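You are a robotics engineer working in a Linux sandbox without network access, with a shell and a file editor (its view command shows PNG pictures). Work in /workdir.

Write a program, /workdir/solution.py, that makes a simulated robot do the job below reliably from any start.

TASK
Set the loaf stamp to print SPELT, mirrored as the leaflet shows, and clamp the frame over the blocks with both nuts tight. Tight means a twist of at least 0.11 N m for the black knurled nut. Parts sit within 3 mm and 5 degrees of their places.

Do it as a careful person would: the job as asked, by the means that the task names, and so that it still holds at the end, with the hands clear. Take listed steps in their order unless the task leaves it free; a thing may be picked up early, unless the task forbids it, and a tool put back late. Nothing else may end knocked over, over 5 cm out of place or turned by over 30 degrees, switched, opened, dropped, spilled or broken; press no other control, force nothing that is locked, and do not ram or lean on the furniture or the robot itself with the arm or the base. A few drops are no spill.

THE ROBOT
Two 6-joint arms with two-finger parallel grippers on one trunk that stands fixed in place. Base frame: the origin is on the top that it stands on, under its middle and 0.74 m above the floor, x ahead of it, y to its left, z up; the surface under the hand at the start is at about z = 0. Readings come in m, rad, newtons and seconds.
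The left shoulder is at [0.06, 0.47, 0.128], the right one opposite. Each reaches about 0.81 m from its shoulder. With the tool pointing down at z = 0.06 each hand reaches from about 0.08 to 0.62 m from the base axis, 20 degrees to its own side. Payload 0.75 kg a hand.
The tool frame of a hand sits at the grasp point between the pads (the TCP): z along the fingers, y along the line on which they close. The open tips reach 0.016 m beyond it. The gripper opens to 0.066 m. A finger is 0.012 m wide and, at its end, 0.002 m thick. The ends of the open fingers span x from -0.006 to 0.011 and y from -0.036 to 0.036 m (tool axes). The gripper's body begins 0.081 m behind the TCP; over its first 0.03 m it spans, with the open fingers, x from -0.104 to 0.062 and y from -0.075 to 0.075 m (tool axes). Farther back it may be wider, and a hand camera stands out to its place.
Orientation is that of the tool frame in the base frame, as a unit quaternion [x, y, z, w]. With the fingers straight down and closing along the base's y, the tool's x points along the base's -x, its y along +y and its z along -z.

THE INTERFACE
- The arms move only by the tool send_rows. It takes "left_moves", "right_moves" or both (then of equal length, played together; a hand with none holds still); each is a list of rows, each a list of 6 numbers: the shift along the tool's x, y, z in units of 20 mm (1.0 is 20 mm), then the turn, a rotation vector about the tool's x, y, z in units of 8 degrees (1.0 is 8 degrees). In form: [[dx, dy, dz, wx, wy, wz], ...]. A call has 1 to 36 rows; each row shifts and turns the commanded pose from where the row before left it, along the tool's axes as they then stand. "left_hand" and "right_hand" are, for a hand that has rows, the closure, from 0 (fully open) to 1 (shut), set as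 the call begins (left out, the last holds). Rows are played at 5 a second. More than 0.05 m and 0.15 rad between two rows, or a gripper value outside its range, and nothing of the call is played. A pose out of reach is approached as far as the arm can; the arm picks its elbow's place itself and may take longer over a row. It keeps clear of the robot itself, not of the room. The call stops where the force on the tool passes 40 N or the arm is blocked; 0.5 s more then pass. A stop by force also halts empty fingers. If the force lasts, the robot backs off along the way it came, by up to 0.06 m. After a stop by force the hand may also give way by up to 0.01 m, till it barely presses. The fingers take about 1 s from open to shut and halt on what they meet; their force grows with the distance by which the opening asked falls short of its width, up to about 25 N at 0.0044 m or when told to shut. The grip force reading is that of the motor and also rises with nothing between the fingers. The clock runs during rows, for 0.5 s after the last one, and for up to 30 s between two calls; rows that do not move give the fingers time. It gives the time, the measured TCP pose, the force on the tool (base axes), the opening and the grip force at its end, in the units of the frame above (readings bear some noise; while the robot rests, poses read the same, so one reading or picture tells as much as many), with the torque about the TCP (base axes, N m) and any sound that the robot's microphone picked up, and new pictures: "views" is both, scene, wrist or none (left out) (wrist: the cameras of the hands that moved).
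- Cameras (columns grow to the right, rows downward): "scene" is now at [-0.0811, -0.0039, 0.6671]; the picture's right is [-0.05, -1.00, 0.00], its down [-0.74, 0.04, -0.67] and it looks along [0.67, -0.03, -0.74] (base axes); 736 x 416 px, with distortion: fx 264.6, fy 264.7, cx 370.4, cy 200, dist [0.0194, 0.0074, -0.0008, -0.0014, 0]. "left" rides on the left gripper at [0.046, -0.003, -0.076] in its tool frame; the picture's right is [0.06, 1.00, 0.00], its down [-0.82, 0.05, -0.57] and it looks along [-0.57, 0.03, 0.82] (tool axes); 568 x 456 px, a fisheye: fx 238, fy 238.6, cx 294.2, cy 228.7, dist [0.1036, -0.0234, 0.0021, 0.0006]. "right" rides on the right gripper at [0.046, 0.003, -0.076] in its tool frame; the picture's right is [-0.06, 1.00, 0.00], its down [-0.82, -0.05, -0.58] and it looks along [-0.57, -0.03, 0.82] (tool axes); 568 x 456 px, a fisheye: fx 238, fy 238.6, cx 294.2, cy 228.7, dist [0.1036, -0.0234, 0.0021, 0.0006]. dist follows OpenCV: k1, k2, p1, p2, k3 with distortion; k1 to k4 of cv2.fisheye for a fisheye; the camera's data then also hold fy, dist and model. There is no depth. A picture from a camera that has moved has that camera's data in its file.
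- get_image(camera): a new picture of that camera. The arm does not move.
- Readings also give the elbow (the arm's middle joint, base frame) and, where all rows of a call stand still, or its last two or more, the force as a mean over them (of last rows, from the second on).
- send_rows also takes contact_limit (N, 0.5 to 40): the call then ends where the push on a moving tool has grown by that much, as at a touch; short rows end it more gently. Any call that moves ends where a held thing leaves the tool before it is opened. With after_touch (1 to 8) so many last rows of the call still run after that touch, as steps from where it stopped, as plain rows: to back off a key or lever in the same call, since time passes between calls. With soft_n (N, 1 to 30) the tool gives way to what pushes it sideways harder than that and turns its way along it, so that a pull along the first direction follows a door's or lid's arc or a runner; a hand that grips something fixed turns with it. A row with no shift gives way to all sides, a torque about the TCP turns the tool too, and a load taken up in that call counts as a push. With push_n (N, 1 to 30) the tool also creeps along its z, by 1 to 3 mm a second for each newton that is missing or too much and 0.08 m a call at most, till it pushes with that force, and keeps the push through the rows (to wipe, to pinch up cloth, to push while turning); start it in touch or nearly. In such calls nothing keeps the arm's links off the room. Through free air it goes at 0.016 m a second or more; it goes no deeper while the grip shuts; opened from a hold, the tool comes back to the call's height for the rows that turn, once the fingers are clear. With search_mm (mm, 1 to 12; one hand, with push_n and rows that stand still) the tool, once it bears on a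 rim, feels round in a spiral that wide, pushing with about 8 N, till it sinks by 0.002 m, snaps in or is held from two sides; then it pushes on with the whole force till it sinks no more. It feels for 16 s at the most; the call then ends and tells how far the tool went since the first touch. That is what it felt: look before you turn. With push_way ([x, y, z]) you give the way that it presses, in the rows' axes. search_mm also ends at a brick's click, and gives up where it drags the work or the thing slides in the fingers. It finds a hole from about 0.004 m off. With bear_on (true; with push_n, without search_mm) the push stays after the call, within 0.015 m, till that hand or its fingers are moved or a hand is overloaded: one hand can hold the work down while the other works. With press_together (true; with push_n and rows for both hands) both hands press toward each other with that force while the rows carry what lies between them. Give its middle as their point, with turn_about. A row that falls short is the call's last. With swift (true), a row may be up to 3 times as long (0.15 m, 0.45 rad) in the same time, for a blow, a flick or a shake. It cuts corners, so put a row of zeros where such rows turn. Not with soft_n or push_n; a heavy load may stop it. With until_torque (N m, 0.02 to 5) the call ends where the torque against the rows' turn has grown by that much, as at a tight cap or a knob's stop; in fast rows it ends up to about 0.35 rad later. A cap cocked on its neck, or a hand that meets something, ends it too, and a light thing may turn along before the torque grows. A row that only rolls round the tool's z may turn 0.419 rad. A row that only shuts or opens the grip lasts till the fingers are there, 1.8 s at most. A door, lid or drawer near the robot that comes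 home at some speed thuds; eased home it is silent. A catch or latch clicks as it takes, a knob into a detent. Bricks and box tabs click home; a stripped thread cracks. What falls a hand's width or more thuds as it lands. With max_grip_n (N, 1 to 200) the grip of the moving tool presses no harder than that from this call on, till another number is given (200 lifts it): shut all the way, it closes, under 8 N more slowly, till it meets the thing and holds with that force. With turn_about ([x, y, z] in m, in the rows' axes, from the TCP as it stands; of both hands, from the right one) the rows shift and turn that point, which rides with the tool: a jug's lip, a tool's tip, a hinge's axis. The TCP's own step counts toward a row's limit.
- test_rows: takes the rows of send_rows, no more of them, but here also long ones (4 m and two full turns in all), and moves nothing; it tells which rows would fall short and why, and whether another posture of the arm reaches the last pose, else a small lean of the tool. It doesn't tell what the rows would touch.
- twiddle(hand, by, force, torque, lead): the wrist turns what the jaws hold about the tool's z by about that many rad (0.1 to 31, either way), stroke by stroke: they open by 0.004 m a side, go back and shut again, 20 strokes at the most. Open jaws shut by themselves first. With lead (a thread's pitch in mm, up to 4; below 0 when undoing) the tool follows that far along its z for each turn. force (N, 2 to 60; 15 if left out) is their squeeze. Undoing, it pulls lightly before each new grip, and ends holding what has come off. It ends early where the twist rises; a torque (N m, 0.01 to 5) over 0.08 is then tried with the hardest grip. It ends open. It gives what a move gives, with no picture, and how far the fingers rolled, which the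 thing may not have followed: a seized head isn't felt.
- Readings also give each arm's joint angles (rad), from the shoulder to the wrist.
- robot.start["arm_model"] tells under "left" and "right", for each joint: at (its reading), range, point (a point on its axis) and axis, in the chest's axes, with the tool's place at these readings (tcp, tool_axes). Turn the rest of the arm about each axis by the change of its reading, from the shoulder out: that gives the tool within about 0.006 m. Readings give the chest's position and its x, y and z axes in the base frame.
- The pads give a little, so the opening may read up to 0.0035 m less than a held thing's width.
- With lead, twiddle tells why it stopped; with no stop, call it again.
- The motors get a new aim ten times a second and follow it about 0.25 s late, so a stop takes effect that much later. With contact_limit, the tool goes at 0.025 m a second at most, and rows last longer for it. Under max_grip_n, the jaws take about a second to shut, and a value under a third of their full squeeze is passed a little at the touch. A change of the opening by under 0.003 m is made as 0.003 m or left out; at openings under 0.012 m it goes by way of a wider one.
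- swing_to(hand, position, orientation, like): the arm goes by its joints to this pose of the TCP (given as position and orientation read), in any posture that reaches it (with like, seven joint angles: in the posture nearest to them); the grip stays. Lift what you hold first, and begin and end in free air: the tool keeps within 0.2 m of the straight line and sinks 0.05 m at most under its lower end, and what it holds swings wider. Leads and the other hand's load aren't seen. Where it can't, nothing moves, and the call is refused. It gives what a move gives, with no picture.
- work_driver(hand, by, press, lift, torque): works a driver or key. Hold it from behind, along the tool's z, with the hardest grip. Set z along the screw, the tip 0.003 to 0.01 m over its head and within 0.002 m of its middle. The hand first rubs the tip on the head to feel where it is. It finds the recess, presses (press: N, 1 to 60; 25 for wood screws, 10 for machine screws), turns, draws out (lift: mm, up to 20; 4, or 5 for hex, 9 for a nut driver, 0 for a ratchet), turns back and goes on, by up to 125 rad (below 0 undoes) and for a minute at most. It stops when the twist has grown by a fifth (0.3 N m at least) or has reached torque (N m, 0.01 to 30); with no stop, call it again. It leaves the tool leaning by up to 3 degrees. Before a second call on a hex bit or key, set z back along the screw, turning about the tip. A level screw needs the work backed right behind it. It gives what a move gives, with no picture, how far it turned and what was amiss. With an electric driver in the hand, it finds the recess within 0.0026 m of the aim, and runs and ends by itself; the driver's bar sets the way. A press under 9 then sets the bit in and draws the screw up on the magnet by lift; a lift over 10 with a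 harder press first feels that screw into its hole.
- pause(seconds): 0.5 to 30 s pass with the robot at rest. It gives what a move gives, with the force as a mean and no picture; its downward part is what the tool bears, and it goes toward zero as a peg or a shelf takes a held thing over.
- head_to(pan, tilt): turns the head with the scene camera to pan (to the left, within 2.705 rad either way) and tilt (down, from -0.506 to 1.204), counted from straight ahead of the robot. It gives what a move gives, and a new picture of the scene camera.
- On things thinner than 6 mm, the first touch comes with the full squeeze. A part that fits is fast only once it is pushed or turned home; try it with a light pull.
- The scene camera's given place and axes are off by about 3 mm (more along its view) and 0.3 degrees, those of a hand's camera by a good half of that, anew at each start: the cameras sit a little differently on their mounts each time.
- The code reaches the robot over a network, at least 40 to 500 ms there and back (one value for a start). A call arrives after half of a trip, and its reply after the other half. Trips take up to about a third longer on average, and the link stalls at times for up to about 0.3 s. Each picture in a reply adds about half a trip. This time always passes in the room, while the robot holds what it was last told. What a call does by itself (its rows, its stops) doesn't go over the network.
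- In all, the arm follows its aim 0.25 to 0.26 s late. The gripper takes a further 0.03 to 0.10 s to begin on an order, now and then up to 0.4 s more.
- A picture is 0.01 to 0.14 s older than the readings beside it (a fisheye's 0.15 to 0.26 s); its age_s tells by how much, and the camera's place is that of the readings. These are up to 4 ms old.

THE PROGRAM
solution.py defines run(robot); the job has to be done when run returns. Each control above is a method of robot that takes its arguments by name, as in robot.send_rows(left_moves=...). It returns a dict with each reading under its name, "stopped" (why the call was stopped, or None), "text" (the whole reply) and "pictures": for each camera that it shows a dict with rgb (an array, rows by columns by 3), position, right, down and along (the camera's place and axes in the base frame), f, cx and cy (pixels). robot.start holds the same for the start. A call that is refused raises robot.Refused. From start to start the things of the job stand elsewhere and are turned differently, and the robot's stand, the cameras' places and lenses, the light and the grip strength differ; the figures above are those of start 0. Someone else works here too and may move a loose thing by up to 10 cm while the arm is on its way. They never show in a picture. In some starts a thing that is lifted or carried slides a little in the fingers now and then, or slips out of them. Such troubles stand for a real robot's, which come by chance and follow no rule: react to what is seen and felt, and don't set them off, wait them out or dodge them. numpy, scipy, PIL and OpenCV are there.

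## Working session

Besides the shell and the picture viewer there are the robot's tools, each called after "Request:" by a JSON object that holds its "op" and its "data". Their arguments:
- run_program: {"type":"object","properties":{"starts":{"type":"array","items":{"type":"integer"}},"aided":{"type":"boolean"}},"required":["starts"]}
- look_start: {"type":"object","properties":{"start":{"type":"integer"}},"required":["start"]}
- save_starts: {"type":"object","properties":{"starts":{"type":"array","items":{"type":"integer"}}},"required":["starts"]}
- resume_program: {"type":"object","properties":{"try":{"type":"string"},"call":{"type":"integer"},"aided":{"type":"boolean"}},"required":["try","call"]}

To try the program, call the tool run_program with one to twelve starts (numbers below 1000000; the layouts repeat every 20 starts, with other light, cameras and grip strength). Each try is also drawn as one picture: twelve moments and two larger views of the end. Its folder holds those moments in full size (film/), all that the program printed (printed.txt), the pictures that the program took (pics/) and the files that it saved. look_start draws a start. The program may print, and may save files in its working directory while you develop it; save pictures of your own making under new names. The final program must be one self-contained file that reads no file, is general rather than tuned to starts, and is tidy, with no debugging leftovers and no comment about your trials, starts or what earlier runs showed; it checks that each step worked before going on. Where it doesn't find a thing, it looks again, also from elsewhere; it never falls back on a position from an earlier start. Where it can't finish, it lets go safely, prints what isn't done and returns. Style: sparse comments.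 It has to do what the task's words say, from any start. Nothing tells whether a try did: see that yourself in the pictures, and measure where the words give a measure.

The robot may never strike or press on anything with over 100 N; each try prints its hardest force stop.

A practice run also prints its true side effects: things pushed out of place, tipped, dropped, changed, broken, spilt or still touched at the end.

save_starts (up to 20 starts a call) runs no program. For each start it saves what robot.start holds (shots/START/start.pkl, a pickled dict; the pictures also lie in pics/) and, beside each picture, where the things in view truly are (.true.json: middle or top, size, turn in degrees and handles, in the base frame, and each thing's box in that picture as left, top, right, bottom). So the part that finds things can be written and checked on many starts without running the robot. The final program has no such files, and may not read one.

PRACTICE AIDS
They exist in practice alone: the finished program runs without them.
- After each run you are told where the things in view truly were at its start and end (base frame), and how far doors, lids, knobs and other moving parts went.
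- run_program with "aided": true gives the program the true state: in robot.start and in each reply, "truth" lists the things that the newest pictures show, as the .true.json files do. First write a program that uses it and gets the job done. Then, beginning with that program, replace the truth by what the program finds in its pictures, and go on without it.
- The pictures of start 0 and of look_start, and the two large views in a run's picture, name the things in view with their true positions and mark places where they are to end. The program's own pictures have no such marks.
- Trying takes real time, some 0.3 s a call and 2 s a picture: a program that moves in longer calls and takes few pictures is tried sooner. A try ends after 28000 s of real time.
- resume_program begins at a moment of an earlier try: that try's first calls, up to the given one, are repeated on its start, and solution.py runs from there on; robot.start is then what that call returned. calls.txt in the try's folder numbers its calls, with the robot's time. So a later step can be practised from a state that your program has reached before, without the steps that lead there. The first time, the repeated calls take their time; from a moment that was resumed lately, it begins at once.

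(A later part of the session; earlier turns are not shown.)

```bash
cd /workdir && ls && wc -l src/*.py && cat src/e_arm.py
```

```text
__pycache__
att.py
bias.py
bk.py
bk2.py
build.sh
cal.pkl
cal3.py
calstat.py
caltest.py
ch2.py
ch3.py
chroma.py
core.py
dev.py
dev_solution.py
devmode.sh
droptest.py
ed.py
ex.py
exall.sh
exz.py
faulty.py
faulty2.py
final.sh
fing.py
fr.py
gains.py
geo.py
gl.py
good_v1.py
good_v2.py
harness.py
hid.pkl
hov.py
lf.py
lint.py
mont.py
mv.py
nb.py
nb2.py
nutpics.py
ov.py
pics
pl.py
plot.py
replay
rr.py
runs
sc.py
shots
show.sh
slips.py
solution.py
sp.py
src
src_v1
src_v2a
src_v2b
src_v2c
src_v2d
src_v2e
st.py
start0
t1.py
t2.py
t3.py
t4.py
v1.py
vis0.py
  109 src/a_geometry.py
  222 src/b_parts.py
  138 src/c_vision.py
  142 src/d_spot.py
  165 src/d_stray.py
  224 src/e_arm.py
  733 src/f_job.py
 1733 total


# ---------------------------------------------------------------- the arms

JOINTS = [0, 1, 3, 4, 5, 6]
FULL_OPENING = 66 * MM
WRIST_BACK = 0.2
PLANNED_REACH = 0.591
GREATEST_REACH = 0.602
TIP = np.array([2, 0, 17]) * MM
DOWN = spin(EY, np.pi)
ROW_UNITS = np.repeat([20 * MM, 8 * DEG], 3)


class Arm:
    """Moves one hand by its joints, allowing for their friction and for the errors of their readings."""

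    def __init__(self, robot, hand):
        self.robot, self.hand, self.side = robot, hand, 1 if hand == 'left' else -1
        model = robot.start['arm_model'][hand]
        self.axes = unit(np.array(model['axis'])[JOINTS])
        self.points = np.array(model['point'])[JOINTS] + robot.start['chest position']
        self.zero, self.limits = np.array(model['at'])[JOINTS], np.array(model['range'])[JOINTS]
        self.end = pose(np.add(model['tcp'], robot.start['chest position']),
                        Rotation.from_matrix(np.transpose(model['tool_axes'])).as_matrix())
        self.mount = inv(self.read_pose(robot.start)) @ camera_pose(robot.start['pictures'][hand])
        self.errors = np.zeros(15)  # joint readings, place of the shoulder, seat of the camera
        self.bias, self.drag = np.zeros(6), np.zeros(6)
        self.sightings, self.command = [], None
        self.held = self.grip = self.taken_at = None
        self.note(robot.start)

    def chain(self, q):
        """The tool's pose by the model, and how it moves with each joint."""
        m, axes, points = np.eye(4), [], []
        for axis, point, angle in zip(self.axes, self.points, q - self.zero):
            axes.append(m[:3, :3] @ axis)
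            points.append(apply(m, point))
            r = cv2.Rodrigues(axis * angle)[0]
            m = m @ pose(point - r @ point, r)
        m = m @ self.end
        return m, np.c_[np.cross(axes, m[:3, 3] - points), axes].T

    def tool(self, q=None, errors=None):
        errors = self.errors if errors is None else errors
        return shift(*errors[6:9]) @ self.chain((self.q if q is None else q) + errors[:6])[0]

    def camera(self, q, errors):
        return self.tool(q, errors) @ pose(errors[9:12], errors[12:]) @ self.mount

    def joints_for(self, goal, near=None, reach=GREATEST_REACH):
        """The joint readings at which the tool truly has this pose, or None."""
        goal = shift(*-self.errors[6:9]) @ goal
        if not 0.83 - reach < norm(apply(goal, -EZ * WRIST_BACK) - self.points[1]) < reach:
            return None
        q = (self.zero if near is None else near) + self.errors[:6]
        for _ in range(25):
            m, slopes = self.chain(q)
            roll = yaw_of(inv(m) @ goal)
            q[5] += roll * np.sign(slopes[3:, 5] @ m[:3, 2])
            error = np.r_[goal[:3, 3] - m[:3, 3], rotvec(goal @ inv(m @ spin(EZ, roll)))]
            if norm(error) < 2e-6:
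                q -= self.errors[:6]
                if near is None:
                    q[5] = (q[5] + np.pi) % (2 * np.pi) - np.pi
                room = np.minimum(q - self.limits[:, 0], self.limits[:, 1] - q).min()
                return q if room > (0.1 if reach < GREATEST_REACH else 0.01) and q[4] > 0.2 else None
            step = np.linalg.solve(slopes, error)
            q += step * min(1, 0.4 / np.abs(step).max())
        return None

    def reaches(self, goal):
        return self.joints_for(goal, reach=PLANNED_REACH) is not None

    def read_pose(self, reply):
        return pose(reply[self.hand + '_position'], Rotation.from_quat(reply[self.hand + '_orientation']).as_matrix())

    def note(self, reply):
        """Takes in a reply; the pose reading is finer than the joint readings and sharpens them."""
        self.reply, self.width = reply, reply[self.hand + '_width']
        q = np.array(reply[self.hand + '_joint angles'])[JOINTS]
        (m, slopes), read = self.chain(q), self.read_pose(reply)
        weights = np.repeat([6, 1], 3)
        error = np.r_[read[:3, 3] - m[:3, 3], rotvec(read @ inv(m))] * weights
        self.q = q + np.linalg.lstsq(np.vstack([slopes * weights[:, None], np.eye(6)]),
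                                     np.r_[error, np.zeros(6)], rcond=None)[0]

    def lead(self, q, way):
        """By how much the command must lead the joints to move them this way (0 leaves them at rest)."""
        lever = norm((apply(self.chain(q)[0], -EZ * WRIST_BACK) - self.points[1])[:2])
        sag = np.array([0, 4.5 - 65 * lever, -4, 0, 0, 0]) * 1e-3
        friction = np.array([2, 6.5 + 29 * lever, 6.8, 3, 3, 3]) * 1e-3
        return sag + self.bias + way * (friction + self.drag)

    def take_command(self):
        """Makes the commanded pose a known one, as is needed at first and after a stop."""
        m = self.chain(self.q + self.lead(self.q, 0))[0]
        self.note(self.robot.swing_to(hand=self.hand, position=m[:3, 3].tolist(),
                                      orientation=Rotation.from_matrix(m[:3, :3]).as_quat().tolist(),
                                      like=list(self.reply[self.hand + '_joint angles'])))
        self.command = m

    def send(self, commands, picture=False, opening=None, **options):
        if self.command is None:
            self.take_command()
        rows = []
        for goal in commands:
            step = twist(inv(self.command) @ goal)
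            for left in range(int(max(norm(step[:3]) / 0.047, norm(step[3:]) / 0.145)) + 1, 0, -1):
                step = twist(inv(self.command) @ goal) / left
                rows.append((step / ROW_UNITS).tolist())
                self.command = self.command @ pose(step[:3], step[3:])
        while rows:
            batch, rows = rows[:36], rows[36:]
            if picture and not rows:
                options['views'] = 'wrist'
            if not self.play(batch, opening, **options):
                why = self.reply['stopped'] or 'out of reach'
                trouble = Blocked if 'force' in why or 'blocked' in why else Trouble
                raise trouble('the %s arm stopped: %s' % (self.hand, why))

    def play(self, rows, opening=None, **options):
        """Sends rows as they are and tells whether all were played."""
        if opening is not None:
            options[self.hand + '_hand'] = float(np.clip(1 - opening / FULL_OPENING, 0, 1))
        command, self.command = self.command, None
        self.note(self.robot.send_rows(**{self.hand + '_moves': rows}, **options))
        if self.reply['stopped'] or 'out of reach' in self.reply['text']:
            return False
        self.command = command
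        return True

    def roll(self, angle, step, wait=0, rest=0, **options):
        """Turns the wrist alone, with so many still rows before and after."""
        count = int(np.ceil(abs(angle) / step))
        if self.command is not None:
            self.command = self.command @ spin(EZ, angle)
        still, turning = [[0] * 6], [[0] * 5 + [angle / count / ROW_UNITS[5]]]
        return self.play(still * wait + turning * count + still * rest, **options)

    def torque(self):
        return self.reply[self.hand + '_ft_torque'][2]

    def line(self, start, goal, speed):
        """Joint readings along a straight way of the tool."""
        end = self.joints_for(goal, start if norm(rotvec(inv(self.tool(start)) @ goal)) < 0.1 else None)
        if end is None:
            raise Trouble('a place is out of the %s arm\'s reach' % self.hand)
        a, b = self.tool(start)[:3, 3], goal[:3, 3]
        turn = max(norm(rotvec(inv(self.tool(start)) @ goal)), abs(end - start)[5] - abs(end - start)[0])
        count, path = int(max(norm(b - a) / speed, turn / 0.13)) + 1, []
        for t in np.arange(1, count) / count:
            q = start + (end - start) * t
            on_line = self.joints_for(pose(a + (b - a) * t, self.tool(q)[:3, :3]), q)
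            path.append(q if on_line is None else on_line)
        return path + [end]

    def move(self, *goals, speed=0.03, free=True, picture=False, **options):
        """Takes the tool through the goals; moves through free air also teach the joints' friction."""
        commands, q, way = [], self.q, np.zeros(6)
        for goal in goals:
            start, path = q, self.line(q, goal, speed)
            moving = np.abs(np.array(path) - start).max(0) > 4e-4
            for point in path + path[-1:]:
                way = np.where(np.abs(point - q) > 1e-5, np.sign(point - q), way) * moving
                commands.append(self.chain(point + self.lead(point, way))[0])
                q = point
        self.send(commands + commands[-1:] * 2 + [self.chain(q + self.lead(q, 0))[0]], picture, **options)
        short = np.clip(q - self.q, -0.02, 0.02) * np.abs(way)
        dbg('move', self, q, way, free)  #dbg
        if free:
            self.bias += 0.2 * short
            self.drag = np.clip(self.drag + 0.08 * short * way, -0.003, 0.01)
        return self.view() if picture else None

    def miss(self, goal, point=TIP):
        return apply(self.tool(), point) - apply(goal, point)

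    def settle(self, goal, within=0.7 * MM, height=2 * MM, speed=0.015):
        """Moves to the goal and goes on correcting till the fingertips are there."""
        for _ in range(6):
            miss = self.miss(goal)
            if norm(miss[:2]) < within and abs(miss[2]) < height and norm(rotvec(inv(goal) @ self.tool())) < 8 * within:
                return
            self.move(goal, speed=speed)

    def fingers(self, opening, rows=4):
        if self.command is None:
            self.take_command()
        self.send([self.command] * rows, opening=opening)

    def view(self):
        picture = (self.reply['pictures'] or self.robot.get_image(camera=self.hand)['pictures'])[self.hand]
        return View(picture, self.camera(self.q, self.errors), self.tool(), self.width)

    def learn(self, view, seen, true):
        """Refits the arm's errors to one more picture in which a thing of known pose was seen."""
        self.sightings.append((self.q, inv(view.camera) @ seen, true))
        expected = np.r_[[0.012] * 3, [0.06] * 3, [0.012] * 3, [0.0025] * 3, [0.004] * 3]

        def misfit(errors):
            return np.concatenate([errors / expected] + [
                twist(inv(true) @ self.camera(q, errors) @ seen) / spread(0.3, 0.5, 0.2, 0.12)
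                for q, seen, true in self.sightings])

        self.errors = least_squares(misfit, self.errors, x_scale=expected, loss='soft_l1', f_scale=2).x
        dbg('learn', self, misfit(self.errors)[15:])  #dbg
        if np.abs(misfit(self.errors)).max() > 12:
            self.sightings, self.errors = [], np.zeros(15)
            raise Trouble('the pictures of the %s hand disagree' % self.hand)


def hand_points(opening):
    """Points over the fingers and the gripper's body, each with the room that it should keep."""
    rows = []
    for h in np.r_[0:40:4, 40:70:8] * MM:
        for x in np.linspace(-4 * MM - 0.5 * h, 8 * MM + 0.3 * h, 5):
            for y in (opening / 2, opening / 2 + 2 * MM + 0.37 * h):
                rows += [(x, side * y, TIP[2] - h, 0.5 * MM + 0.08 * h) for side in (-1, 1)]
    for z in (-0.081, -0.14):
        body = grid(np.linspace(-0.104, 0.062, 10), np.linspace(-0.075, 0.075, 9), z)
        rows += [(*p, 8 * MM) for p in body.reshape(-1, 3)]
    rows += [(x, y, -0.068, 5 * MM) for x in (0.03, 0.046, 0.062) for y in (-0.015, 0, 0.015)]
    return np.array(rows)
```

```bash
cd /workdir && cat src/f_job.py
```

```text
# ---------------------------------------------------------------- the job

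TRAVEL_HEIGHT = 122 * MM
LEAST_LIFT = 110 * MM
STROKE = 70 * DEG
THREAD_START = 5.5 * MM
NUT_OPENING = 32 * MM
SNUG = 0.14  # N m at which the quick strokes end
TIGHT = 0.21  # N m over the wrist's friction, with a margin for the coarse reading

# Heights over a part's place: of the highest rim on which it may catch, at which it comes to rest,
# and below which it counts as in.
RIMS = {'block': (POCKET_DEPTH, 0, 2 * MM), 'frame': (BLOCK_TOP + 2 * MM - POCKET_DEPTH, 0, 2 * MM),
        'nut': (STUD_TOP - FRAME_TOP, THREAD_START, 9 * MM)}
# How a held part may lie otherwise than it was gripped, and the reaches of the fit that measures it.
HELD_FITS = {'block': (np.multiply(spread(3, 3, 3, 1), [1, 0.25, 1, 0.33, 1, 1]), (8, 5, 3, 2, 2)),
             'frame': (np.multiply(spread(3, 3, 3, 1), [0.1, 0.25, 1, 0.33, 1, 1]), (8, 5, 3, 2, 2)),
             'nut': (spread(0.7, 3, 1, 0.01), (8, 5, 4, 4))}
NUDGES = np.array([(0, 0), (0, 0), (1.2, 0), (-1.2, 0), (0, 1), (0, -1), (2.2, 0), (-2.2, 0), (0, 0)]) * MM


class Grip:
    """One way to hold a thing: a spot in it (mm), the tool's turn and lean (degrees), and how far the tips pass it."""

    def __init__(self, width, spot, turn, lean, past=0.0, cost=0.0):
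        self.width, self.spot, self.turn, self.lean, self.cost = width * MM, np.multiply(spot, MM), turn, lean, cost
        self.opening = min(self.width + 10 * MM, FULL_OPENING)
        self.points = hand_points(self.opening)
        aim = spin(EZ, turn * DEG) @ spin(EY, -lean * DEG) @ DOWN
        self.tool = shift(*self.spot) @ aim @ shift(*EZ * past * MM - TIP)


GRIPS = {
    'block': [Grip(24 if turn % 180 else 30, (0, 0, 23), turn, lean, past, cost=0.2 * (7 - past))
              for turn in (0, 180, 90, 270) for lean in (0, 10, 20, -15, 30, -30, 45, -45, 55, -55) for past in (7, 1)]
             + [Grip(width, (0, 0, height), turn + half, lean * sign, 3) for half in (0, 180) for sign in (-1, 1)
                for width, height, turn, leans in ((24, 20, 90, (70, 90, 110)), (24, 14, 90, (135, 145, 155)),
                                                   (30, 24, 0, (70, 90)), (38, 7, 0, (110, 135))) for lean in leans],
    'frame': [Grip(width, (along, across, 0.3 + 5 * np.sin(abs(lean) * DEG)), turn, lean,
                   cost=np.hypot(along, across) / 8)
              for width, across in ((54, 0), (11, 21.4), (11, -21.4)) for along in (0, -12, 12, -30, 30)
              for turn in (0, 180) for lean in (0, 10, 15, 20, 25, 30, 35, -15, -30)]
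             + [Grip(35.4, (along, 0, 2), turn, lean, cost=16)
                for along in (-115.3, 115.3) for turn in (90, 270) for lean in (0, 15, -15, 30, -30)],
    'nut': [Grip(26, (0, 0, 1.5 + 5 * np.sin(abs(lean) * DEG)), turn, lean, past=3 * (abs(lean) > 30))
            for turn in range(0, 360, 30) for lean in (0, 15, -15, 30, -30, 45, -45, 55, -55)]
           + [Grip(26, (0, 0, 8), turn, lean, past=2)
              for turn in (0, 180) for lean in (125, -125, 135, -135, 145, -145)],
}

# How a part may lie on its way to standing upright: on an end or on a side.
LYING = {kind: [resting(kind, spin(axis, side * angle * DEG)) for axis, angle in turns for side in (1, -1)]
         for kind, turns in (('block', [(EX, 100), (EY, 90)]), ('nut', [(EY, 90)]), ('frame', []))}
RELAY_COST = 2.8


def sits(thing, place):
    """Whether the part lies at this place. The blocks fix a frame along the row, and its stud a nut."""
    d = inv(place) @ thing.pose
    if not -3 * MM < d[2, 3] < RIMS[thing.kind][2] + MM:
        return False
    if thing.kind == 'nut':
        return norm(d[:2, 3]) < 8 * MM and tilt_of(d) < 20 * DEG
    off, tilt = (abs(d[1, 3]), 1.5) if thing.kind == 'frame' else (norm(d[:2, 3]), 7)
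    return off < 2.5 * MM and tilt_of(d) < tilt * DEG and abs(yaw_of(d)) < 5 * DEG


class Job:
    def __init__(self, robot):
        self.robot = robot
        self.arms = [Arm(robot, 'left'), Arm(robot, 'right')]
        self.board = self.leaflet = self.stock = None
        self.loose, self.parked, self.tight = [], set(), set()
        self.last_seen, self.prepared = {}, False
        self.asides = itertools.cycle((0, 10, -10, 20, -20))  # so that no second look is the same as the first

    # ---- what stands where

    def things(self, but=None):
        fitted = [part.at(self.stock.pose @ part.pose) for part in self.stock.parts.values()] if self.stock else []
        return [t for t in [self.board, self.leaflet, self.stock] + self.loose + fitted if t and t is not but]

    def occluders(self, thing):
        return [t for t in self.things() if t.kind not in ('board', 'leaflet')
                and (t.kind != thing.kind or t.kind in ('block', 'nut') and gap(t.pose, thing.pose) > 15 * MM)]

    def room(self, tool, points, but=None):
        """How much room the hand keeps from everything, beyond what it should."""
        world = apply(tool, points[:, :3])
        near = [t for t in self.things(but) if t.kind not in ('block', 'nut') or gap(t.pose, tool) < 0.2]
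        return (np.min([world[:, 2]] + [t.distance(world) for t in near], 0) - points[:, 3]).min()

    # ---- getting about

    def travel(self, arm, goal, picture=False):
        """Takes the hand up, across and down to the goal, with the other arm out of the way."""
        for other in self.arms:
            if other is not arm and not other.held:
                self.park(other)
        self.parked.discard(arm)
        return self.cross(arm, goal, picture)

    def cross(self, arm, goal, picture=False):
        tops = [apply(t.pose, hull_points(t.kind))[:, 2].max() + 0.045 for t in self.loose]
        height = max([0.16 if self.last_seen and not arm.held else TRAVEL_HEIGHT] + tops)
        here, way = arm.tool(), []
        if gap(here, goal) > 0.012 or norm(rotvec(inv(here) @ goal)) > 0.2:
            for end in (here, goal):
                lifts = [shift(z=z) @ end for z in np.arange(height - end[2, 3], 0.008, -0.008)]
                way += [m for m in lifts if arm.joints_for(m) is not None][:1]
        return arm.move(*way, goal, picture=picture, opening=None if arm.held else FULL_OPENING)

    def park(self, arm):
        if arm not in self.parked:
            self.cross(arm, shift(0.25, 0.38 * arm.side, 0.19) @ DOWN)
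            self.parked.add(arm)

    def stand_clear(self):
        for arm in self.arms:
            self.park(arm)

    def look(self, arm, point, distance, yaw=0.0, lean=0.0):
        """A picture of the point from the hand's camera, leaning as far as is needed; None if out of reach."""
        away = unit((point - arm.points[1]) * [1, 1, 0])
        for more in np.arange(0, 45, 5) * DEG:
            tool = (shift(*point) @ spin(np.cross(away, EZ), more) @ spin(EZ, yaw) @ spin(EY, -lean) @ DOWN
                    @ shift(-0.035, 0, -distance))
            if arm.reaches(tool) and self.room(tool, hand_points(FULL_OPENING)) > 5 * MM and tool[2, 3] > 0.1:
                return self.travel(arm, tool, picture=True)
        return None

    def arm_at(self, point):
        return self.arms[int(point[1] < 0)]

    # ---- finding things

    def scene(self, tilt=0.95, pan=0.0):
        self.stand_clear()
        picture = self.robot.head_to(pan=pan, tilt=tilt)['pictures']['scene']
        return View(picture, camera_pose(picture))

    def scenes(self):
        return (self.scene(tilt, pan) for pan, tilt in ((0, 0.95), (0.25, 0.85), (-0.25, 0.85)))

    def find_furniture(self):
        for view in self.scenes():
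            board, contrast = spot_outline(view, 'board', (0.38, 0, BOARD_TOP), (0.15, 0.3),
                                           np.arange(-116, -63, 2) * DEG)
            if contrast > 0.2:
                self.board = fit(board, [view], spread(10, 0.01, 0.01, 2), (3, 2, 2))[0]
                middle = apply(self.board.pose, [0, 0.2, -BOARD_TOP])
                leaflet, contrast = spot_outline(view, 'leaflet', middle, (0.05, 0.45),
                                                 yaw_of(self.board.pose) + np.arange(-20, 21, 2) * DEG)
                if contrast > 0.12:
                    self.leaflet = leaflet.at(leaflet.pose @ spin(EX, -28 * DEG))
                if self.find_stock(view):
                    return
        raise Trouble('the board and the stock are not in sight')

    def find_stock(self, view):
        stock, contrast = spot_outline(view, 'stock', apply(self.board.pose, EZ * STOCK_HEIGHT), (0.16, 0.3),
                                       np.arange(-180, 0, 3) * DEG)
        stock = fit(stock, [view], spread(10, 0.01, 0.01, 3), (4, 4, 2))[0]
        if self.stock and self.stock.parts:
            mark = stock.pose[:3, 0] @ self.stock.pose[:3, 0]
        else:
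            mark = triangle_contrast(view, stock)
        if contrast < 0.1 or abs(mark) < 0.25:
            return False
        place = stock.pose @ spin(EZ, np.pi * (mark < 0))
        if not self.stock or sum(gap(place @ at, self.stock.pose @ at) for at in (shift(), shift(STUD_X))) > 0.015:
            self.stock = (self.stock or stock).at(place)
        return True

    def see_stock(self, view, others=(), wobble=0.0, least=0.5):
        """Fits the stock in a hand's picture whose direction may be off by wobble; None if it isn't there."""
        def best(starts, *looseness):
            return max((fit(self.stock.at(start), [view], *looseness, others) for start in starts), key=lambda f: f[1])

        others, start = self.occluders(self.stock) + list(others), self.stock.pose
        starts = [start]
        if wobble:
            turns = (pose(turn=(a, b, 0)) for a, b in itertools.product((0, -wobble, wobble), repeat=2))
            rough = best((view.camera @ turn @ inv(view.camera) @ start for turn in turns),
                         spread(20, 10, 5, 6), (16, 12, 8, 5, 3, 2, 2))[0]
            starts = [rough.pose @ shift(k * PITCH) for k in (0, -1, 1)]  # one pocket looks like the next
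        stock, share, count = best(starts, spread(4, 2, 0.7, 2), (6, 4, 3, 2, 2))
        dbg('stock', self, view, stock, share, count)  #dbg
        return stock if share > least and count > 40 else None

    def follow_stock(self, view, others=()):
        """Brings the stock's pose up to date from a hand's picture; gives it as seen."""
        stock = self.see_stock(view, others) or self.see_stock(view, others, 4 * DEG)
        if not stock or tilt_of(stock.pose) > 3 * DEG:
            raise Trouble('the stock is not where it was')
        self.stock.pose = levelled(stock.pose, self.stock.pose[2, 3])
        return stock.pose

    def calibrate(self, arm):
        """Learns the arm's errors from pictures of the stock taken in different postures."""
        row = self.stock.pose[:3, 0] * np.sign(self.stock.pose[1, 0]) * arm.side
        inward = np.arctan2(-row[1], -row[0]) + next(self.asides) * DEG / 2
        across = inward + arm.side * np.pi / 2
        for out, distance, yaw, lean in ((0.08, 0.12, across, 0), (0.08, 0.1, across, 30), (0.11, 0.11, inward, 30),
                                         (0.04, 0.07, inward, 0), (0.06, 0.08, across + arm.side * 1.3, 0),
                                         (0.12, 0.08, across, -10), (0.09, 0.09, (inward + across) / 2, 15)):
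            if len(arm.sightings) == 5:
                return
            view = self.look(arm, self.stock.pose[:3, 3] + row * out, distance, yaw, lean * DEG)
            stocks = (self.see_stock(view, wobble=wobble * DEG, least=0.78) for wobble in (2, 4.5, 7) if view)
            stock = next(filter(None, stocks), None)
            if stock:
                arm.learn(view, stock.pose, self.stock.pose)
        if len(arm.sightings) < 3:
            raise Trouble('the %s hand cannot make out the stock' % arm.hand)

    def remember(self, thing, score):
        thing.score = score
        rivals = [t for t in self.loose if t.kind == thing.kind
                  and (t.kind == 'frame' or norm(t.middle() - thing.middle()) < 18 * MM)]
        if all(t.score < score for t in rivals):
            self.loose = [t for t in self.loose if t not in rivals] + [thing]

    def forget(self, thing, lost=True):
        self.loose = [t for t in self.loose if t is not thing]
        if lost:
            self.last_seen[thing.kind, thing.glyph] = thing.middle()

    def notice(self, view):
        """Takes note of the blocks and nuts that stand upright on the board."""
        for score, thing in spot_blocks(view, BOARD_TOP) + spot_nuts(view, BOARD_TOP):
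            clear = all(t.distance(thing.middle()) > 9 * MM for t in self.things() if t.kind in ('stock', 'frame'))
            if clear and within(apply(inv(self.board.pose), thing.middle()), 0.42, 0.17):
                self.remember(thing, score)

    def look_down(self, point):
        ahead = yaw_of(self.board.pose) + np.pi / 2
        view = self.look(self.arm_at(point), np.r_[point[:2], 0.042], 0.115, ahead, 10 * DEG)
        if view:
            self.notice(view)
        return view

    def examine(self, kind, point):
        """Looks at a spot from several sides for a part that may lie any way up."""
        over_stock = within(apply(inv(self.stock.pose), point), 0.16, 0.065)
        point = np.r_[point[:2], 0.065 if over_stock else 0.03]
        arms = sorted(self.arms, key=lambda arm: arm is not self.arm_at(point))
        aside, distance = next(self.asides), 0.13 if kind == 'frame' else 0.09
        sights = np.array([(85, 40), (0, 45), (0, -10), (-85, 40), (-50, 20), (50, 20), (0, 15)]) + [aside, 0]
        views = (self.look(arm, point, distance, np.arctan2(*(point - arm.points[1])[1::-1]) + turn, lean)
                 for arm in arms for turn, lean in sights * DEG)
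        views = list(itertools.islice(filter(None, views), 4))
        thing = len(views) > 1 and spot_stray(views, kind, point, self.board, self.things(self.board))
        dbg('examined', self, kind, point, views, thing)  #dbg
        if thing:
            self.remember(thing, 1.0)

    def search(self, kind, start, enough):
        """Looks for parts of this kind at the start, if there is one, then all over the board and around it."""
        rounds = [apply(self.board.pose, grid(along, ahead, 0.03).reshape(-1, 3)) for along, ahead in (
            ((-0.28, -0.09, 0.09, 0.28), (-0.08, 0.04, 0.16)), ((-0.4, -0.2, 0, 0.2, 0.4), (-0.19, -0.03, 0.09, 0.22)))]
        tried = []
        for points in rounds if start is None else [[start]] + rounds:
            views = []
            for point in sorted(points, key=lambda p: p[1] if start is None else norm(p - start)):
                views.append(self.look_down(point))
                if enough():
                    return
            spots = [spot for view in filter(None, views)
                     for spot in stray_spots(view, kind, self.board, self.things(self.board))]
            dbg('spots', [(round(float(s), 2), (p * 1e3).round()) for s, p in spots])  #dbg
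            for _, spot in sorted(spots, key=lambda s: -s[0])[:5] + [(0, start)] * (len(points) == 1):
< truncated lines 275-441 >
        for _ in range(6):
            places = [self.stock.pose @ goal for goal in goals]
            thing = self.find(kind, glyph, count, places[0][:3, 3])
            for goal, place in zip(goals, places):
                if thing.glyph == glyph and sits(thing, place):
                    self.forget(thing, lost=False)
                    self.stock.parts[name] = thing.at(goal)
                    return None, goal
            move = self.plan(thing, places, fits)
            if not move:
                self.forget(thing)
                break
            arm, grip, place, final = move
            dbg('plan', self, thing, arm, grip, place, final)  #dbg
            self.take(arm, thing, grip)
            if final:
                return arm, inv(self.stock.pose) @ place
            self.put_down(arm, place)
            self.last_seen[kind, glyph] = place[:3, 3]
        raise Trouble('the %s could not be brought within reach' % kind)

    def see_held(self, arm, view):
        """Measures how the thing lies in the fingers."""
        held = arm.held.at(view.tool @ arm.held.pose)
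        blocks = [t for t in self.things() if t.kind == 'block']
        if held.kind != 'frame':
            view = View(view.picture, view.camera, view.tool)
        free, reaches = HELD_FITS[held.kind]
        slid = [held.at(shift(z=-d * MM) @ held.pose) for d in (0, 4, 8)]
        seen, share, _ = max((fit(start, [view], free, reaches, blocks) for start in slid), key=lambda f: f[1])
        dbg('held', self, view, held, seen, share)  #dbg
        if likeness(view, seen) < 0.6 if held.kind == 'block' else share < 0.35:
            raise Trouble('the %s in the hand is not made out' % held.kind)
        arm.held = seen.at(inv(view.tool) @ seen.pose)
        return seen

    def aim(self, arm, view, goal):
        """Measures the held thing and the stock in one picture; gives the tool's pose that joins them."""
        self.check_hold(arm)
        return self.follow_stock(view, [self.see_held(arm, view)]) @ goal @ inv(arm.held.pose)

    def see_frame_end(self, arm, view):
        """The hand that holds the frame can't see how far along the row it is, so the other one looks."""
        other = self.arms[arm is self.arms[0]]
        frame = arm.held.at(view.tool @ arm.held.pose)
        stock = self.follow_stock(view, [frame])
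        for side in filter(None, self.overviews(0.22 * other.side * np.sign(stock[1, 0]), other)):
            seen = self.see_stock(side, [frame], 1.5 * DEG)
            if seen:
                start = frame.at(seen.pose @ inv(stock) @ frame.pose)
                found = fit(start, [side], [5 * MM] + spread(0.5, 0.5, 0.2, 0.2)[1:], (10, 7, 4, 2, 2))[0]
                dbg('side', self, side, start, found, seen)  #dbg
                if shows_end(side, found):
                    arm.held.pose = arm.held.pose @ shift((inv(start.pose) @ found.pose)[0, 3])
                    return

    def lower(self, arm, goal):
        """Brings the held part over its place and down; where it catches, it is lifted and aimed afresh."""
        rim, rest, inside = RIMS[arm.held.kind]
        for nudge in NUDGES:
            tool = self.stock.pose @ goal @ inv(arm.held.pose)
            tool = self.aim(arm, self.travel(arm, shift(z=0.044) @ tool, picture=True), goal)
            arm.settle(shift(z=0.04) @ tool, 2 * MM, 6 * MM)
            view = arm.move(shift(z=rim + 4 * MM) @ tool, speed=0.01, picture=True)
            if arm.held.kind == 'frame':
                self.see_frame_end(arm, view)
            if arm.held.kind != 'nut':
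                tool = self.aim(arm, view, goal)
            aimed = shift(*self.stock.pose[:2, :2] @ nudge) @ tool
            arm.settle(shift(z=rim + 3 * MM) @ aimed, 0.6 * MM)
            dbg('hover', self, arm, tool)  #dbg
            for height in sorted({max(rim - 14 * MM, rest - 2.5 * MM), rest - 2.5 * MM}, reverse=True):
                arm.move(shift(z=height) @ aimed, speed=0.004, free=False)
                dbg('hover', self, arm, tool)  #dbg
                if arm.miss(tool)[2] > (height + 4 * MM if height > rest else inside):
                    break
            else:
                return
            arm.move(shift(z=rim + 5 * MM) @ aimed, speed=0.006, free=False)
        raise Trouble('the %s does not go into its place' % arm.held.kind)

    def confirm(self, names, views):
        """Makes sure that these parts sit at their places, and gives the height of the last over its own.

        A part that no view shows there counts as lost.
        """
        for view in filter(None, views):
            stock = self.see_stock(view)
            for name in list(names) if stock else ():
                part = self.stock.parts[name]
                seen = self.see(part.at(stock.pose @ part.pose), view)
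                dbg('seated', self, name, seen, stock.pose @ part.pose)  #dbg
                if seen and sits(seen, stock.pose @ part.pose):
                    names.remove(name)
                    if not names:
                        return (inv(stock.pose @ part.pose) @ seen.pose)[2, 3]
        for part in map(self.stock.parts.pop, names):
            self.forget(part.at(self.stock.pose @ part.pose))
        raise Trouble('the %s does not sit right' % part.kind)

    def overviews(self, along=0.0, arm=None):
        """Pictures of the row from its near side and from above."""
        point = apply(self.stock.pose, EX * along)
        across = np.arctan2(*self.stock.pose[1::-1, 1] * np.sign(self.stock.pose[0, 1]))
        return (self.look(arm or self.arm_at(point), point, 0.1, across, lean * DEG) for lean in (30, 0))

    def release(self, arm, name, goal):
        self.stock.parts[name] = arm.held.at(goal)
        view = self.let_go(arm, arm.grip.opening, picture=True)
        self.confirm([name], itertools.chain([view], self.overviews(goal[0, 3])))

    # ---- the steps

    def prepare(self):
        if not self.stock:
            self.find_furniture()
        for arm in self.arms:
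            self.calibrate(arm)
            for point in apply(self.board.pose, grid([-0.28 * arm.side], (-0.07, 0.04, 0.15), 0.03)[:, 0]):
                self.look_down(point)
        beyond = self.stock.pose[:3, 3] + self.board.pose[:3, 1] * 0.12
        self.search('frame', beyond, lambda: any(t.kind == 'frame' for t in self.loose))
        self.prepared = True
        dbg('survey', self)  #dbg

    def set_block(self, k, glyph):
        goals = [shift(k * PITCH, 0, -POCKET_DEPTH) @ spin(EZ, turn) for turn in (0, np.pi)[:1 + (glyph == 'S')]]
        count = sum(g == glyph and pocket not in self.stock.parts for pocket, g in SETTING)
        arm, goal = self.fetch(k, 'block', glyph, count, goals,
                               lambda _, grip, __: grip.turn % 180 == 0 and 0 <= grip.lean <= 30)
        if arm:
            self.lower(arm, goal)
            self.release(arm, k, goal)

    def set_frame(self):
        if ('frame', None) not in self.last_seen:
            self.confirm([k for k, _ in SETTING], self.overviews())
        arm, goal = self.fetch('frame', 'frame', None, 1, [shift(), spin(EZ, np.pi)], lambda *_: True)
        if arm:
            self.lower(arm, goal)
            self.release(arm, 'frame', goal)

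    def suits_stud(self, arm, tool):
        """Upright, the fingers across the row and clear of the blocks, the wrist free to turn."""
        along = tool[:3, 0] @ self.stock.pose[:3, 0]
        q = arm.joints_for(tool) if abs(along) > 0.99 and tool[2, 2] < -0.99 else None
        return q is not None and abs(q[5]) < arm.limits[5, 1] - STROKE

    def set_nut(self, end):
        name, seat = ('nut', end), shift(end * STUD_X, 0, FRAME_TOP)
        if name not in self.stock.parts:
            arm, goal = self.fetch(name, 'nut', None, 2 - len(self.tight),
                                   [seat @ spin(EZ, turn * DEG) for turn in range(0, 360, 30)],
                                   lambda arm, _, tool: self.suits_stud(arm, tool))
            if arm:
                self.lower(arm, goal)
                arm.roll(STROKE / 2, 0.12)
                self.stock.parts[name], arm.held = arm.held.at(goal), None
                arm.roll(-STROKE / 2, 0.3, wait=3, opening=NUT_OPENING)
        arm, tool, height = self.straddle(end)
        if not self.tighten(arm, tool):
            if height < THREAD_START / 2:  # it spins on the frame without catching, so it is upside down
                flipped = self.stock.pose @ seat @ shift(z=NUT_TOP) @ spin(EY, np.pi)
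                self.remember(self.stock.parts.pop(name).at(flipped), 1.0)
            raise Trouble('the nut does not get tight')
        if self.confirm([name], self.overviews(end * STUD_X)) > 2 * MM:
            raise Trouble('the nut is not down on the frame')
        self.tight.add(end)

    def straddle(self, end):
        """Brings open fingers down on both sides of the nut on this stud; also gives its height over the frame."""
        def tool_at(stock, turn):
            return stock @ shift(end * STUD_X, 0, FRAME_TOP + 5 * MM) @ spin(EZ, turn) @ DOWN @ shift(z=-TIP[2])

        ways = [(arm, turn) for arm in self.arms for turn in (0, np.pi)
                if self.suits_stud(arm, tool_at(self.stock.pose, turn))
                and arm.reaches(shift(z=0.04) @ tool_at(self.stock.pose, turn))]
        if not ways:
            raise Trouble('the nut cannot be reached')
        arm, turn = min(ways, key=lambda way: way[0] in self.parked)
        view = self.travel(arm, shift(z=0.04) @ tool_at(self.stock.pose, turn), picture=True)
        stock = self.follow_stock(view)
        height = self.confirm([('nut', end)], itertools.chain([view], self.overviews(end * STUD_X)))
        tool = tool_at(stock, turn)
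        if gap(arm.tool(), tool) > 0.012:
            self.travel(arm, shift(z=0.04) @ tool)
        self.reach_down(arm, tool, NUT_OPENING + 4 * MM, 0.8 * MM)
        return arm, tool, height

    def tighten(self, arm, tool):
        """Runs the nut down in short strokes that keep the fingers off the blocks, then draws it tight."""
        frictions, snug = [0.05], False
        for _ in range(55):
            if snug or norm(arm.miss(tool) * [1, 1, 0.6]) > 2 * MM:
                arm.fingers(NUT_OPENING)
                arm.settle(tool @ spin(EZ, yaw_of(inv(tool) @ arm.tool())), 1.2 * MM, 2.5 * MM)
            arm.roll(-STROKE / 2 - yaw_of(inv(tool) @ arm.tool()), 0.4, wait=3, opening=NUT_OPENING)
            if snug and self.draw_tight(arm, np.median(frictions)):
                self.let_go(arm, NUT_OPENING)
                return True
            snug = not snug and not arm.roll(STROKE, 0.14, wait=4, opening=0, until_torque=SNUG)
            dbg('stroke', self, arm, tool)  #dbg
            if abs(arm.width - 2 * NUT_RADIUS) > 3 * MM:
                raise Trouble('the fingers missed the nut')
            if not snug:
                frictions.append(arm.torque())
        return False

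    def draw_tight(self, arm, friction):
        """One slow stroke, which ends as soon as two readings at rest show the twist."""
        arm.fingers(0)
        twists = [0.0]
        for _ in range(24):
            if not arm.roll(STROKE / 24, 0.1, rest=2):
                break
            twists.append(arm.torque() - friction)
            if np.mean(twists[-2:]) > TIGHT or twists[-1] > TIGHT + 0.1:
                dbg('twists', friction, np.round(np.array(twists) * 100))  #dbg
                return True
        dbg('twists', friction, np.round(np.array(twists) * 100))  #dbg
        return False

    # ---- the whole

    def recover(self, failures):
        """Frees the hands; after several failures the stock is looked for anew."""
        for arm in self.arms:
            try:
                self.check_hold(arm)
                if arm.held:
                    self.set_aside(arm)
            except Trouble as trouble:
                print(trouble)
            if arm.held:
                self.forget(arm.held.at(arm.tool() @ arm.held.pose))
            if arm.held or failures and arm.tool()[2, 3] < 0.1:
                self.let_go(arm, min(max(arm.width + 4 * MM, 32 * MM), FULL_OPENING))
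        if failures > 1 and self.stock:
            self.find_stock(self.scene())

    def set_aside(self, arm):
        """Puts the held thing back on the board. A nut over its stud goes down there: its thread may have caught."""
        def suits(place):
            return (self.effort(arm, arm.grip, place, thing) is not None
                    and self.room(place @ arm.grip.tool, arm.grip.points) > -MM)

        thing = arm.held.at(arm.tool() @ arm.held.pose)
        local = apply(inv(self.stock.pose), thing.pose[:3, 3])
        if thing.kind == 'nut' and norm(np.abs(local[:2]) - [STUD_X, 0]) < 10 * MM:
            self.put_down(arm, shift(z=FRAME_TOP + THREAD_START + 2 * MM - local[2]) @ thing.pose)
        elif self.stock.distance(thing.pose[:3, 3]) > MM:
            turns = [spin(EZ, yaw_of(thing.pose) + turn * DEG) for turn in (0, 30, -30, 90, -90)]
            places = (place for turn in turns for place in self.free_places(thing, turn, thing.pose[:2, 3]))
            self.put_down(arm, next(filter(suits, places), arm.taken_at))

    def steps_left(self):
        parts = self.stock.parts if self.stock else {}
        steps = [('finding the parts', self.prepared, self.prepare)]
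        steps += [('%s in pocket %d' % (glyph, k + 4), k in parts, functools.partial(self.set_block, k, glyph))
                  for k, glyph in SETTING]
        steps += [('the frame', 'frame' in parts, self.set_frame)]
        steps += [('the %s nut' % which, end in self.tight, functools.partial(self.set_nut, end))
                  for which, end in (('first', 1), ('second', -1))]
        return [(name, step) for name, done, step in steps if not done]

    def attempt(self, step, failures):
        """Tries a step and gives what it adds to the count of failures."""
        try:
            self.recover(failures)
            step()
            return 0
        except (Trouble, self.robot.Refused) as trouble:
            print(trouble)
            return 4 if isinstance(trouble, Blocked) else 1

    def work(self):
        failures = collections.Counter()
        while self.steps_left() and max(failures.values(), default=0) < 10:
            name, step = self.steps_left()[0]
            before = failures[name]  #dbg
            failures[name] += self.attempt(step, failures[name])
            if failures[name] == before:  #dbg
                dbg('checkpoint', self, str(len(self.steps_left())))  #dbg
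        for _ in range(2):
            if not self.attempt(self.stand_clear, bool(self.steps_left())):
                break
        left = [name for name, _ in self.steps_left()]
        print('Not done: ' + ', '.join(left) if left else 'The stamp is set and clamped.')


def run(robot):
    Job(robot).work()
```

```bash
cd /workdir && sed -n 272,445p src/f_job.py
```

```text
                     for spot in stray_spots(view, kind, self.board, self.things(self.board))]
            dbg('spots', [(round(float(s), 2), (p * 1e3).round()) for s, p in spots])  #dbg
            for _, spot in sorted(spots, key=lambda s: -s[0])[:5] + [(0, start)] * (len(points) == 1):
                if all(norm((spot - other)[:2]) > 0.03 for other in tried):
                    tried.append(spot)
                    self.examine(kind, spot)
                    if enough():
                        return

    def find(self, kind, glyph, count, near):
        """The handiest of the so many loose parts of this kind, or a fallen block that may be one of them."""
        def known(glyph):
            return [t for t in self.loose if t.kind == kind and t.glyph == glyph]

        def enough():
            return len(known(glyph)) >= count or glyph and known(None)

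        if not enough():
            self.search(kind, self.last_seen.get((kind, glyph)), enough)
        choice = known(glyph) if len(known(glyph)) >= count else known(None) or known(glyph)
        if not choice:
            raise Trouble('the %s is not in sight' % (glyph + ' block' if glyph else kind))
        self.last_seen.pop((kind, glyph), None)
        return min(choice, key=lambda t: norm(t.middle() - near) - (t.score > 0.85))

    # ---- taking and putting

    def effort(self, arm, grip, place, thing):
        """What it costs to hold the thing at this place with this grip; None if it can't be done."""
        tool = place @ grip.tool
        if tool[2, 2] > -0.45 or abs(tool[2, 1]) > 0.72:
            return None
        if not (arm.reaches(tool) and arm.reaches(shift(z=max(LEAST_LIFT - tool[2, 3], 0.02)) @ tool)):
            return None
        room = self.room(tool, grip.points, thing)
        return None if room < -4 * MM else max(0, -room) / MM * 2.5 + tilt_of(DOWN @ tool) / (20 * DEG) + grip.cost / 2

    def holds(self, thing, place, ways):
        """Those of the ways, each an arm and a grip, in which the thing can be held at this place, with their costs."""
        costs = {way: self.effort(*way, place, thing) for way in ways}
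        return {way: cost for way, cost in costs.items() if cost is not None}

    def free_places(self, thing, turn, near):
        """Places on the board with room for the thing when it is turned so, the nearest first."""
        cells = apply(self.board.pose, grid(np.arange(-0.36, 0.37, 0.02), np.arange(-0.135, 0.14, 0.02)).reshape(-1, 3))
        points = apply(turn, hull_points(thing.kind)[::3]) + cells[:, None]
        room = np.min([t.distance(points) for t in self.things(thing) if t is not self.board], (0, 2))
        cells = cells[(room > 25 * MM) & within(apply(inv(self.board.pose), points), 0.405, 0.16).all(1)]
        return [shift(*cell) @ turn for cell in cells[np.argsort(norm(cells[:, :2] - near))]]

    def stopovers(self, thing, rests):
        turns = [spin(EZ, yaw_of(self.board.pose) + a * DEG) @ rest for rest in rests for a in range(0, 360, 45)]
        return [place for turn in turns for y in (0, 0.18, -0.18)
                for place in self.free_places(thing, turn, (0.26, y))[:1]]

    def plan(self, thing, goals, fits):
        """The arm, grip and place of the next move, and whether that place is a goal; None if there is no way."""
        def cheapest(takes, puts):
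            moves = [(takes[way] + cost + self.preference(thing, way[1], place), *way, place)
                     for place, holds in puts for way, cost in holds.items() if way in takes]
            return min(moves, key=lambda move: move[0], default=(np.inf,))

        def relay(takes):
            return cheapest(takes, [(place, {way: cost + rest + RELAY_COST
                                             for way, cost in self.holds(thing, place, takes).items()})
                                    for place, rest in onward if rest < np.inf])

        ways = list(itertools.product(self.arms, GRIPS[thing.kind]))
        takes = self.holds(thing, thing.pose, ways)
        puts = [(goal, self.holds(thing, goal, [w for w in ways if fits(*w, goal @ w[1].tool)])) for goal in goals]
        last = {way: cost for _, holds in puts for way, cost in holds.items()}
        if not takes or not last:
            return None
        direct = cheapest(takes, puts if thing.glyph or thing.kind != 'block' else [])
        if direct[0] < min(takes.values()) + min(last.values()) + RELAY_COST:
            return *direct[1:], True
        onward = [(place, cheapest(self.holds(thing, place, last), puts)[0])
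                  for place in self.stopovers(thing, [shift()])]
        best = min(direct, relay(takes), key=lambda move: move[0])
        if best[0] < np.inf:
            return *best[1:], best is direct
        firsts = [cheapest(takes, [(place, self.holds(thing, place, takes))])
                  for place in self.stopovers(thing, LYING[thing.kind])]
        for first in sorted(firsts, key=lambda move: move[0]):
            if first[0] < np.inf and relay(self.holds(thing, first[3], ways))[0] < 30:
                return *first[1:], False
        return None

    def preference(self, thing, grip, place):
        """A little is added for turning on the way, and where the camera would look away from the stock."""
        tool = place @ grip.tool
        return (0.1 * abs(yaw_of(inv(thing.pose) @ place))
                + 0.3 * (tool[:2, 0] @ (self.stock.pose[:2, 3] - tool[:2, 3]) > 0))

    def see(self, thing, view):
        """Fits a thing where it is believed to lie; None if it isn't there."""
        others = self.occluders(thing)
        if thing.kind == 'block':
            seen, share, _ = fit(thing, [view], spread(6, 3, 3, 8) if thing.glyph else spread(2, 2, 2, 2),
                                 (7, 4, 3, 2, 2), others)
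            good = likeness(view, seen) > 0.75 if thing.glyph else share > 0.45
        elif thing.kind == 'nut':
            if tilt_of(thing.pose) > 5 * DEG:
                free = spread(2, 2, 1, 0.01)
            elif self.stock.distance(thing.middle()) < 2 * MM:
                free = spread(0.4, 5, 0.01, 0.01)
            else:
                free = spread(8, 0.1, 0.01, 0.01)
            seen, share, _ = fit(thing, [view], free, (10, 6, 4, 4), others)
            good = share > 0.5 and is_black(view, seen)
        else:
            seen, share, _ = fit(thing, [view], spread(3, 1.5, 0.5, 2), (9, 6, 4, 2, 2), others)
            good = share > 0.6
        dbg('see', self, view, seen, share, good)  #dbg
        return seen if good else None

    def take(self, arm, thing, grip):
        """Looks at the thing from close above and grips it."""
        view = self.travel(arm, shift(z=0.055) @ thing.pose @ grip.tool, picture=True)
        seen = self.see(thing, view)
        self.forget(thing)
        if not seen or gap(seen.pose, thing.pose) > 0.01 or thing.kind == 'frame' and not shows_end(view, seen):
            self.notice(view)
            raise Trouble('the %s is not where it was' % thing.kind)
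        thing.pose = levelled(seen.pose) if tilt_of(seen.pose) < 2 * DEG else seen.pose
        self.reach_down(arm, thing.pose @ grip.tool, grip.opening)
        arm.fingers(0)
        dbg('grip', self, arm, thing, thing.pose @ grip.tool)  #dbg
        if not -4 * MM < arm.width - grip.width < 2 * MM:
            self.let_go(arm, grip.opening)
            raise Trouble('the fingers missed the %s' % thing.kind)
        del self.last_seen[thing.kind, thing.glyph]
        arm.held, arm.grip, arm.taken_at = thing.at(inv(arm.tool()) @ thing.pose), grip, thing.pose
        arm.held.pose[1, 3] -= apply(arm.held.pose, grip.spot)[1]

    def reach_down(self, arm, tool, opening, within=1.2 * MM):
        """Brings the open fingers to the pose along their own direction."""
        above = tool @ shift(z=-0.024)
        arm.move(above, opening=opening)
        arm.settle(above, 2 * MM, 4 * MM)
        arm.move(tool, speed=0.012, free=False)
        if arm.miss(tool)[2] > 7 * MM:
            raise Trouble('something is under the fingers')
        arm.settle(tool, within, 1.2 * MM)

    def let_go(self, arm, opening, picture=False):
        arm.fingers(opening)
        arm.held = None
        return arm.move(shift(z=0.04) @ arm.tool(), speed=0.015, picture=picture)

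    def check_hold(self, arm):
        if arm.held and arm.width < arm.grip.width - 8 * MM:
            thing, arm.held = arm.held, None
            self.forget(thing.at(arm.tool() @ thing.pose))
            raise Trouble('the %s slipped from the fingers' % thing.kind)

    def put_down(self, arm, place):
        thing, tool = arm.held, place @ inv(arm.held.pose)
        self.travel(arm, shift(z=0.012) @ tool)
        self.check_hold(arm)
        arm.move(shift(z=-1.5 * MM) @ tool, speed=0.006, free=False)
        self.let_go(arm, arm.grip.opening)
        if thing.glyph or thing.kind != 'block':
            self.remember(thing.at(place), 0.9)

    def fetch(self, name, kind, glyph, count, goals, fits):
        """Gets the part into a hand that can put it at one of the goals; gives the arm and the goal.

        A part that is found sitting at a goal stays there, and no arm is given.
        """
        for _ in range(6):
            places = [self.stock.pose @ goal for goal in goals]
            thing = self.find(kind, glyph, count, places[0][:3, 3])
            for goal, place in zip(goals, places):
```

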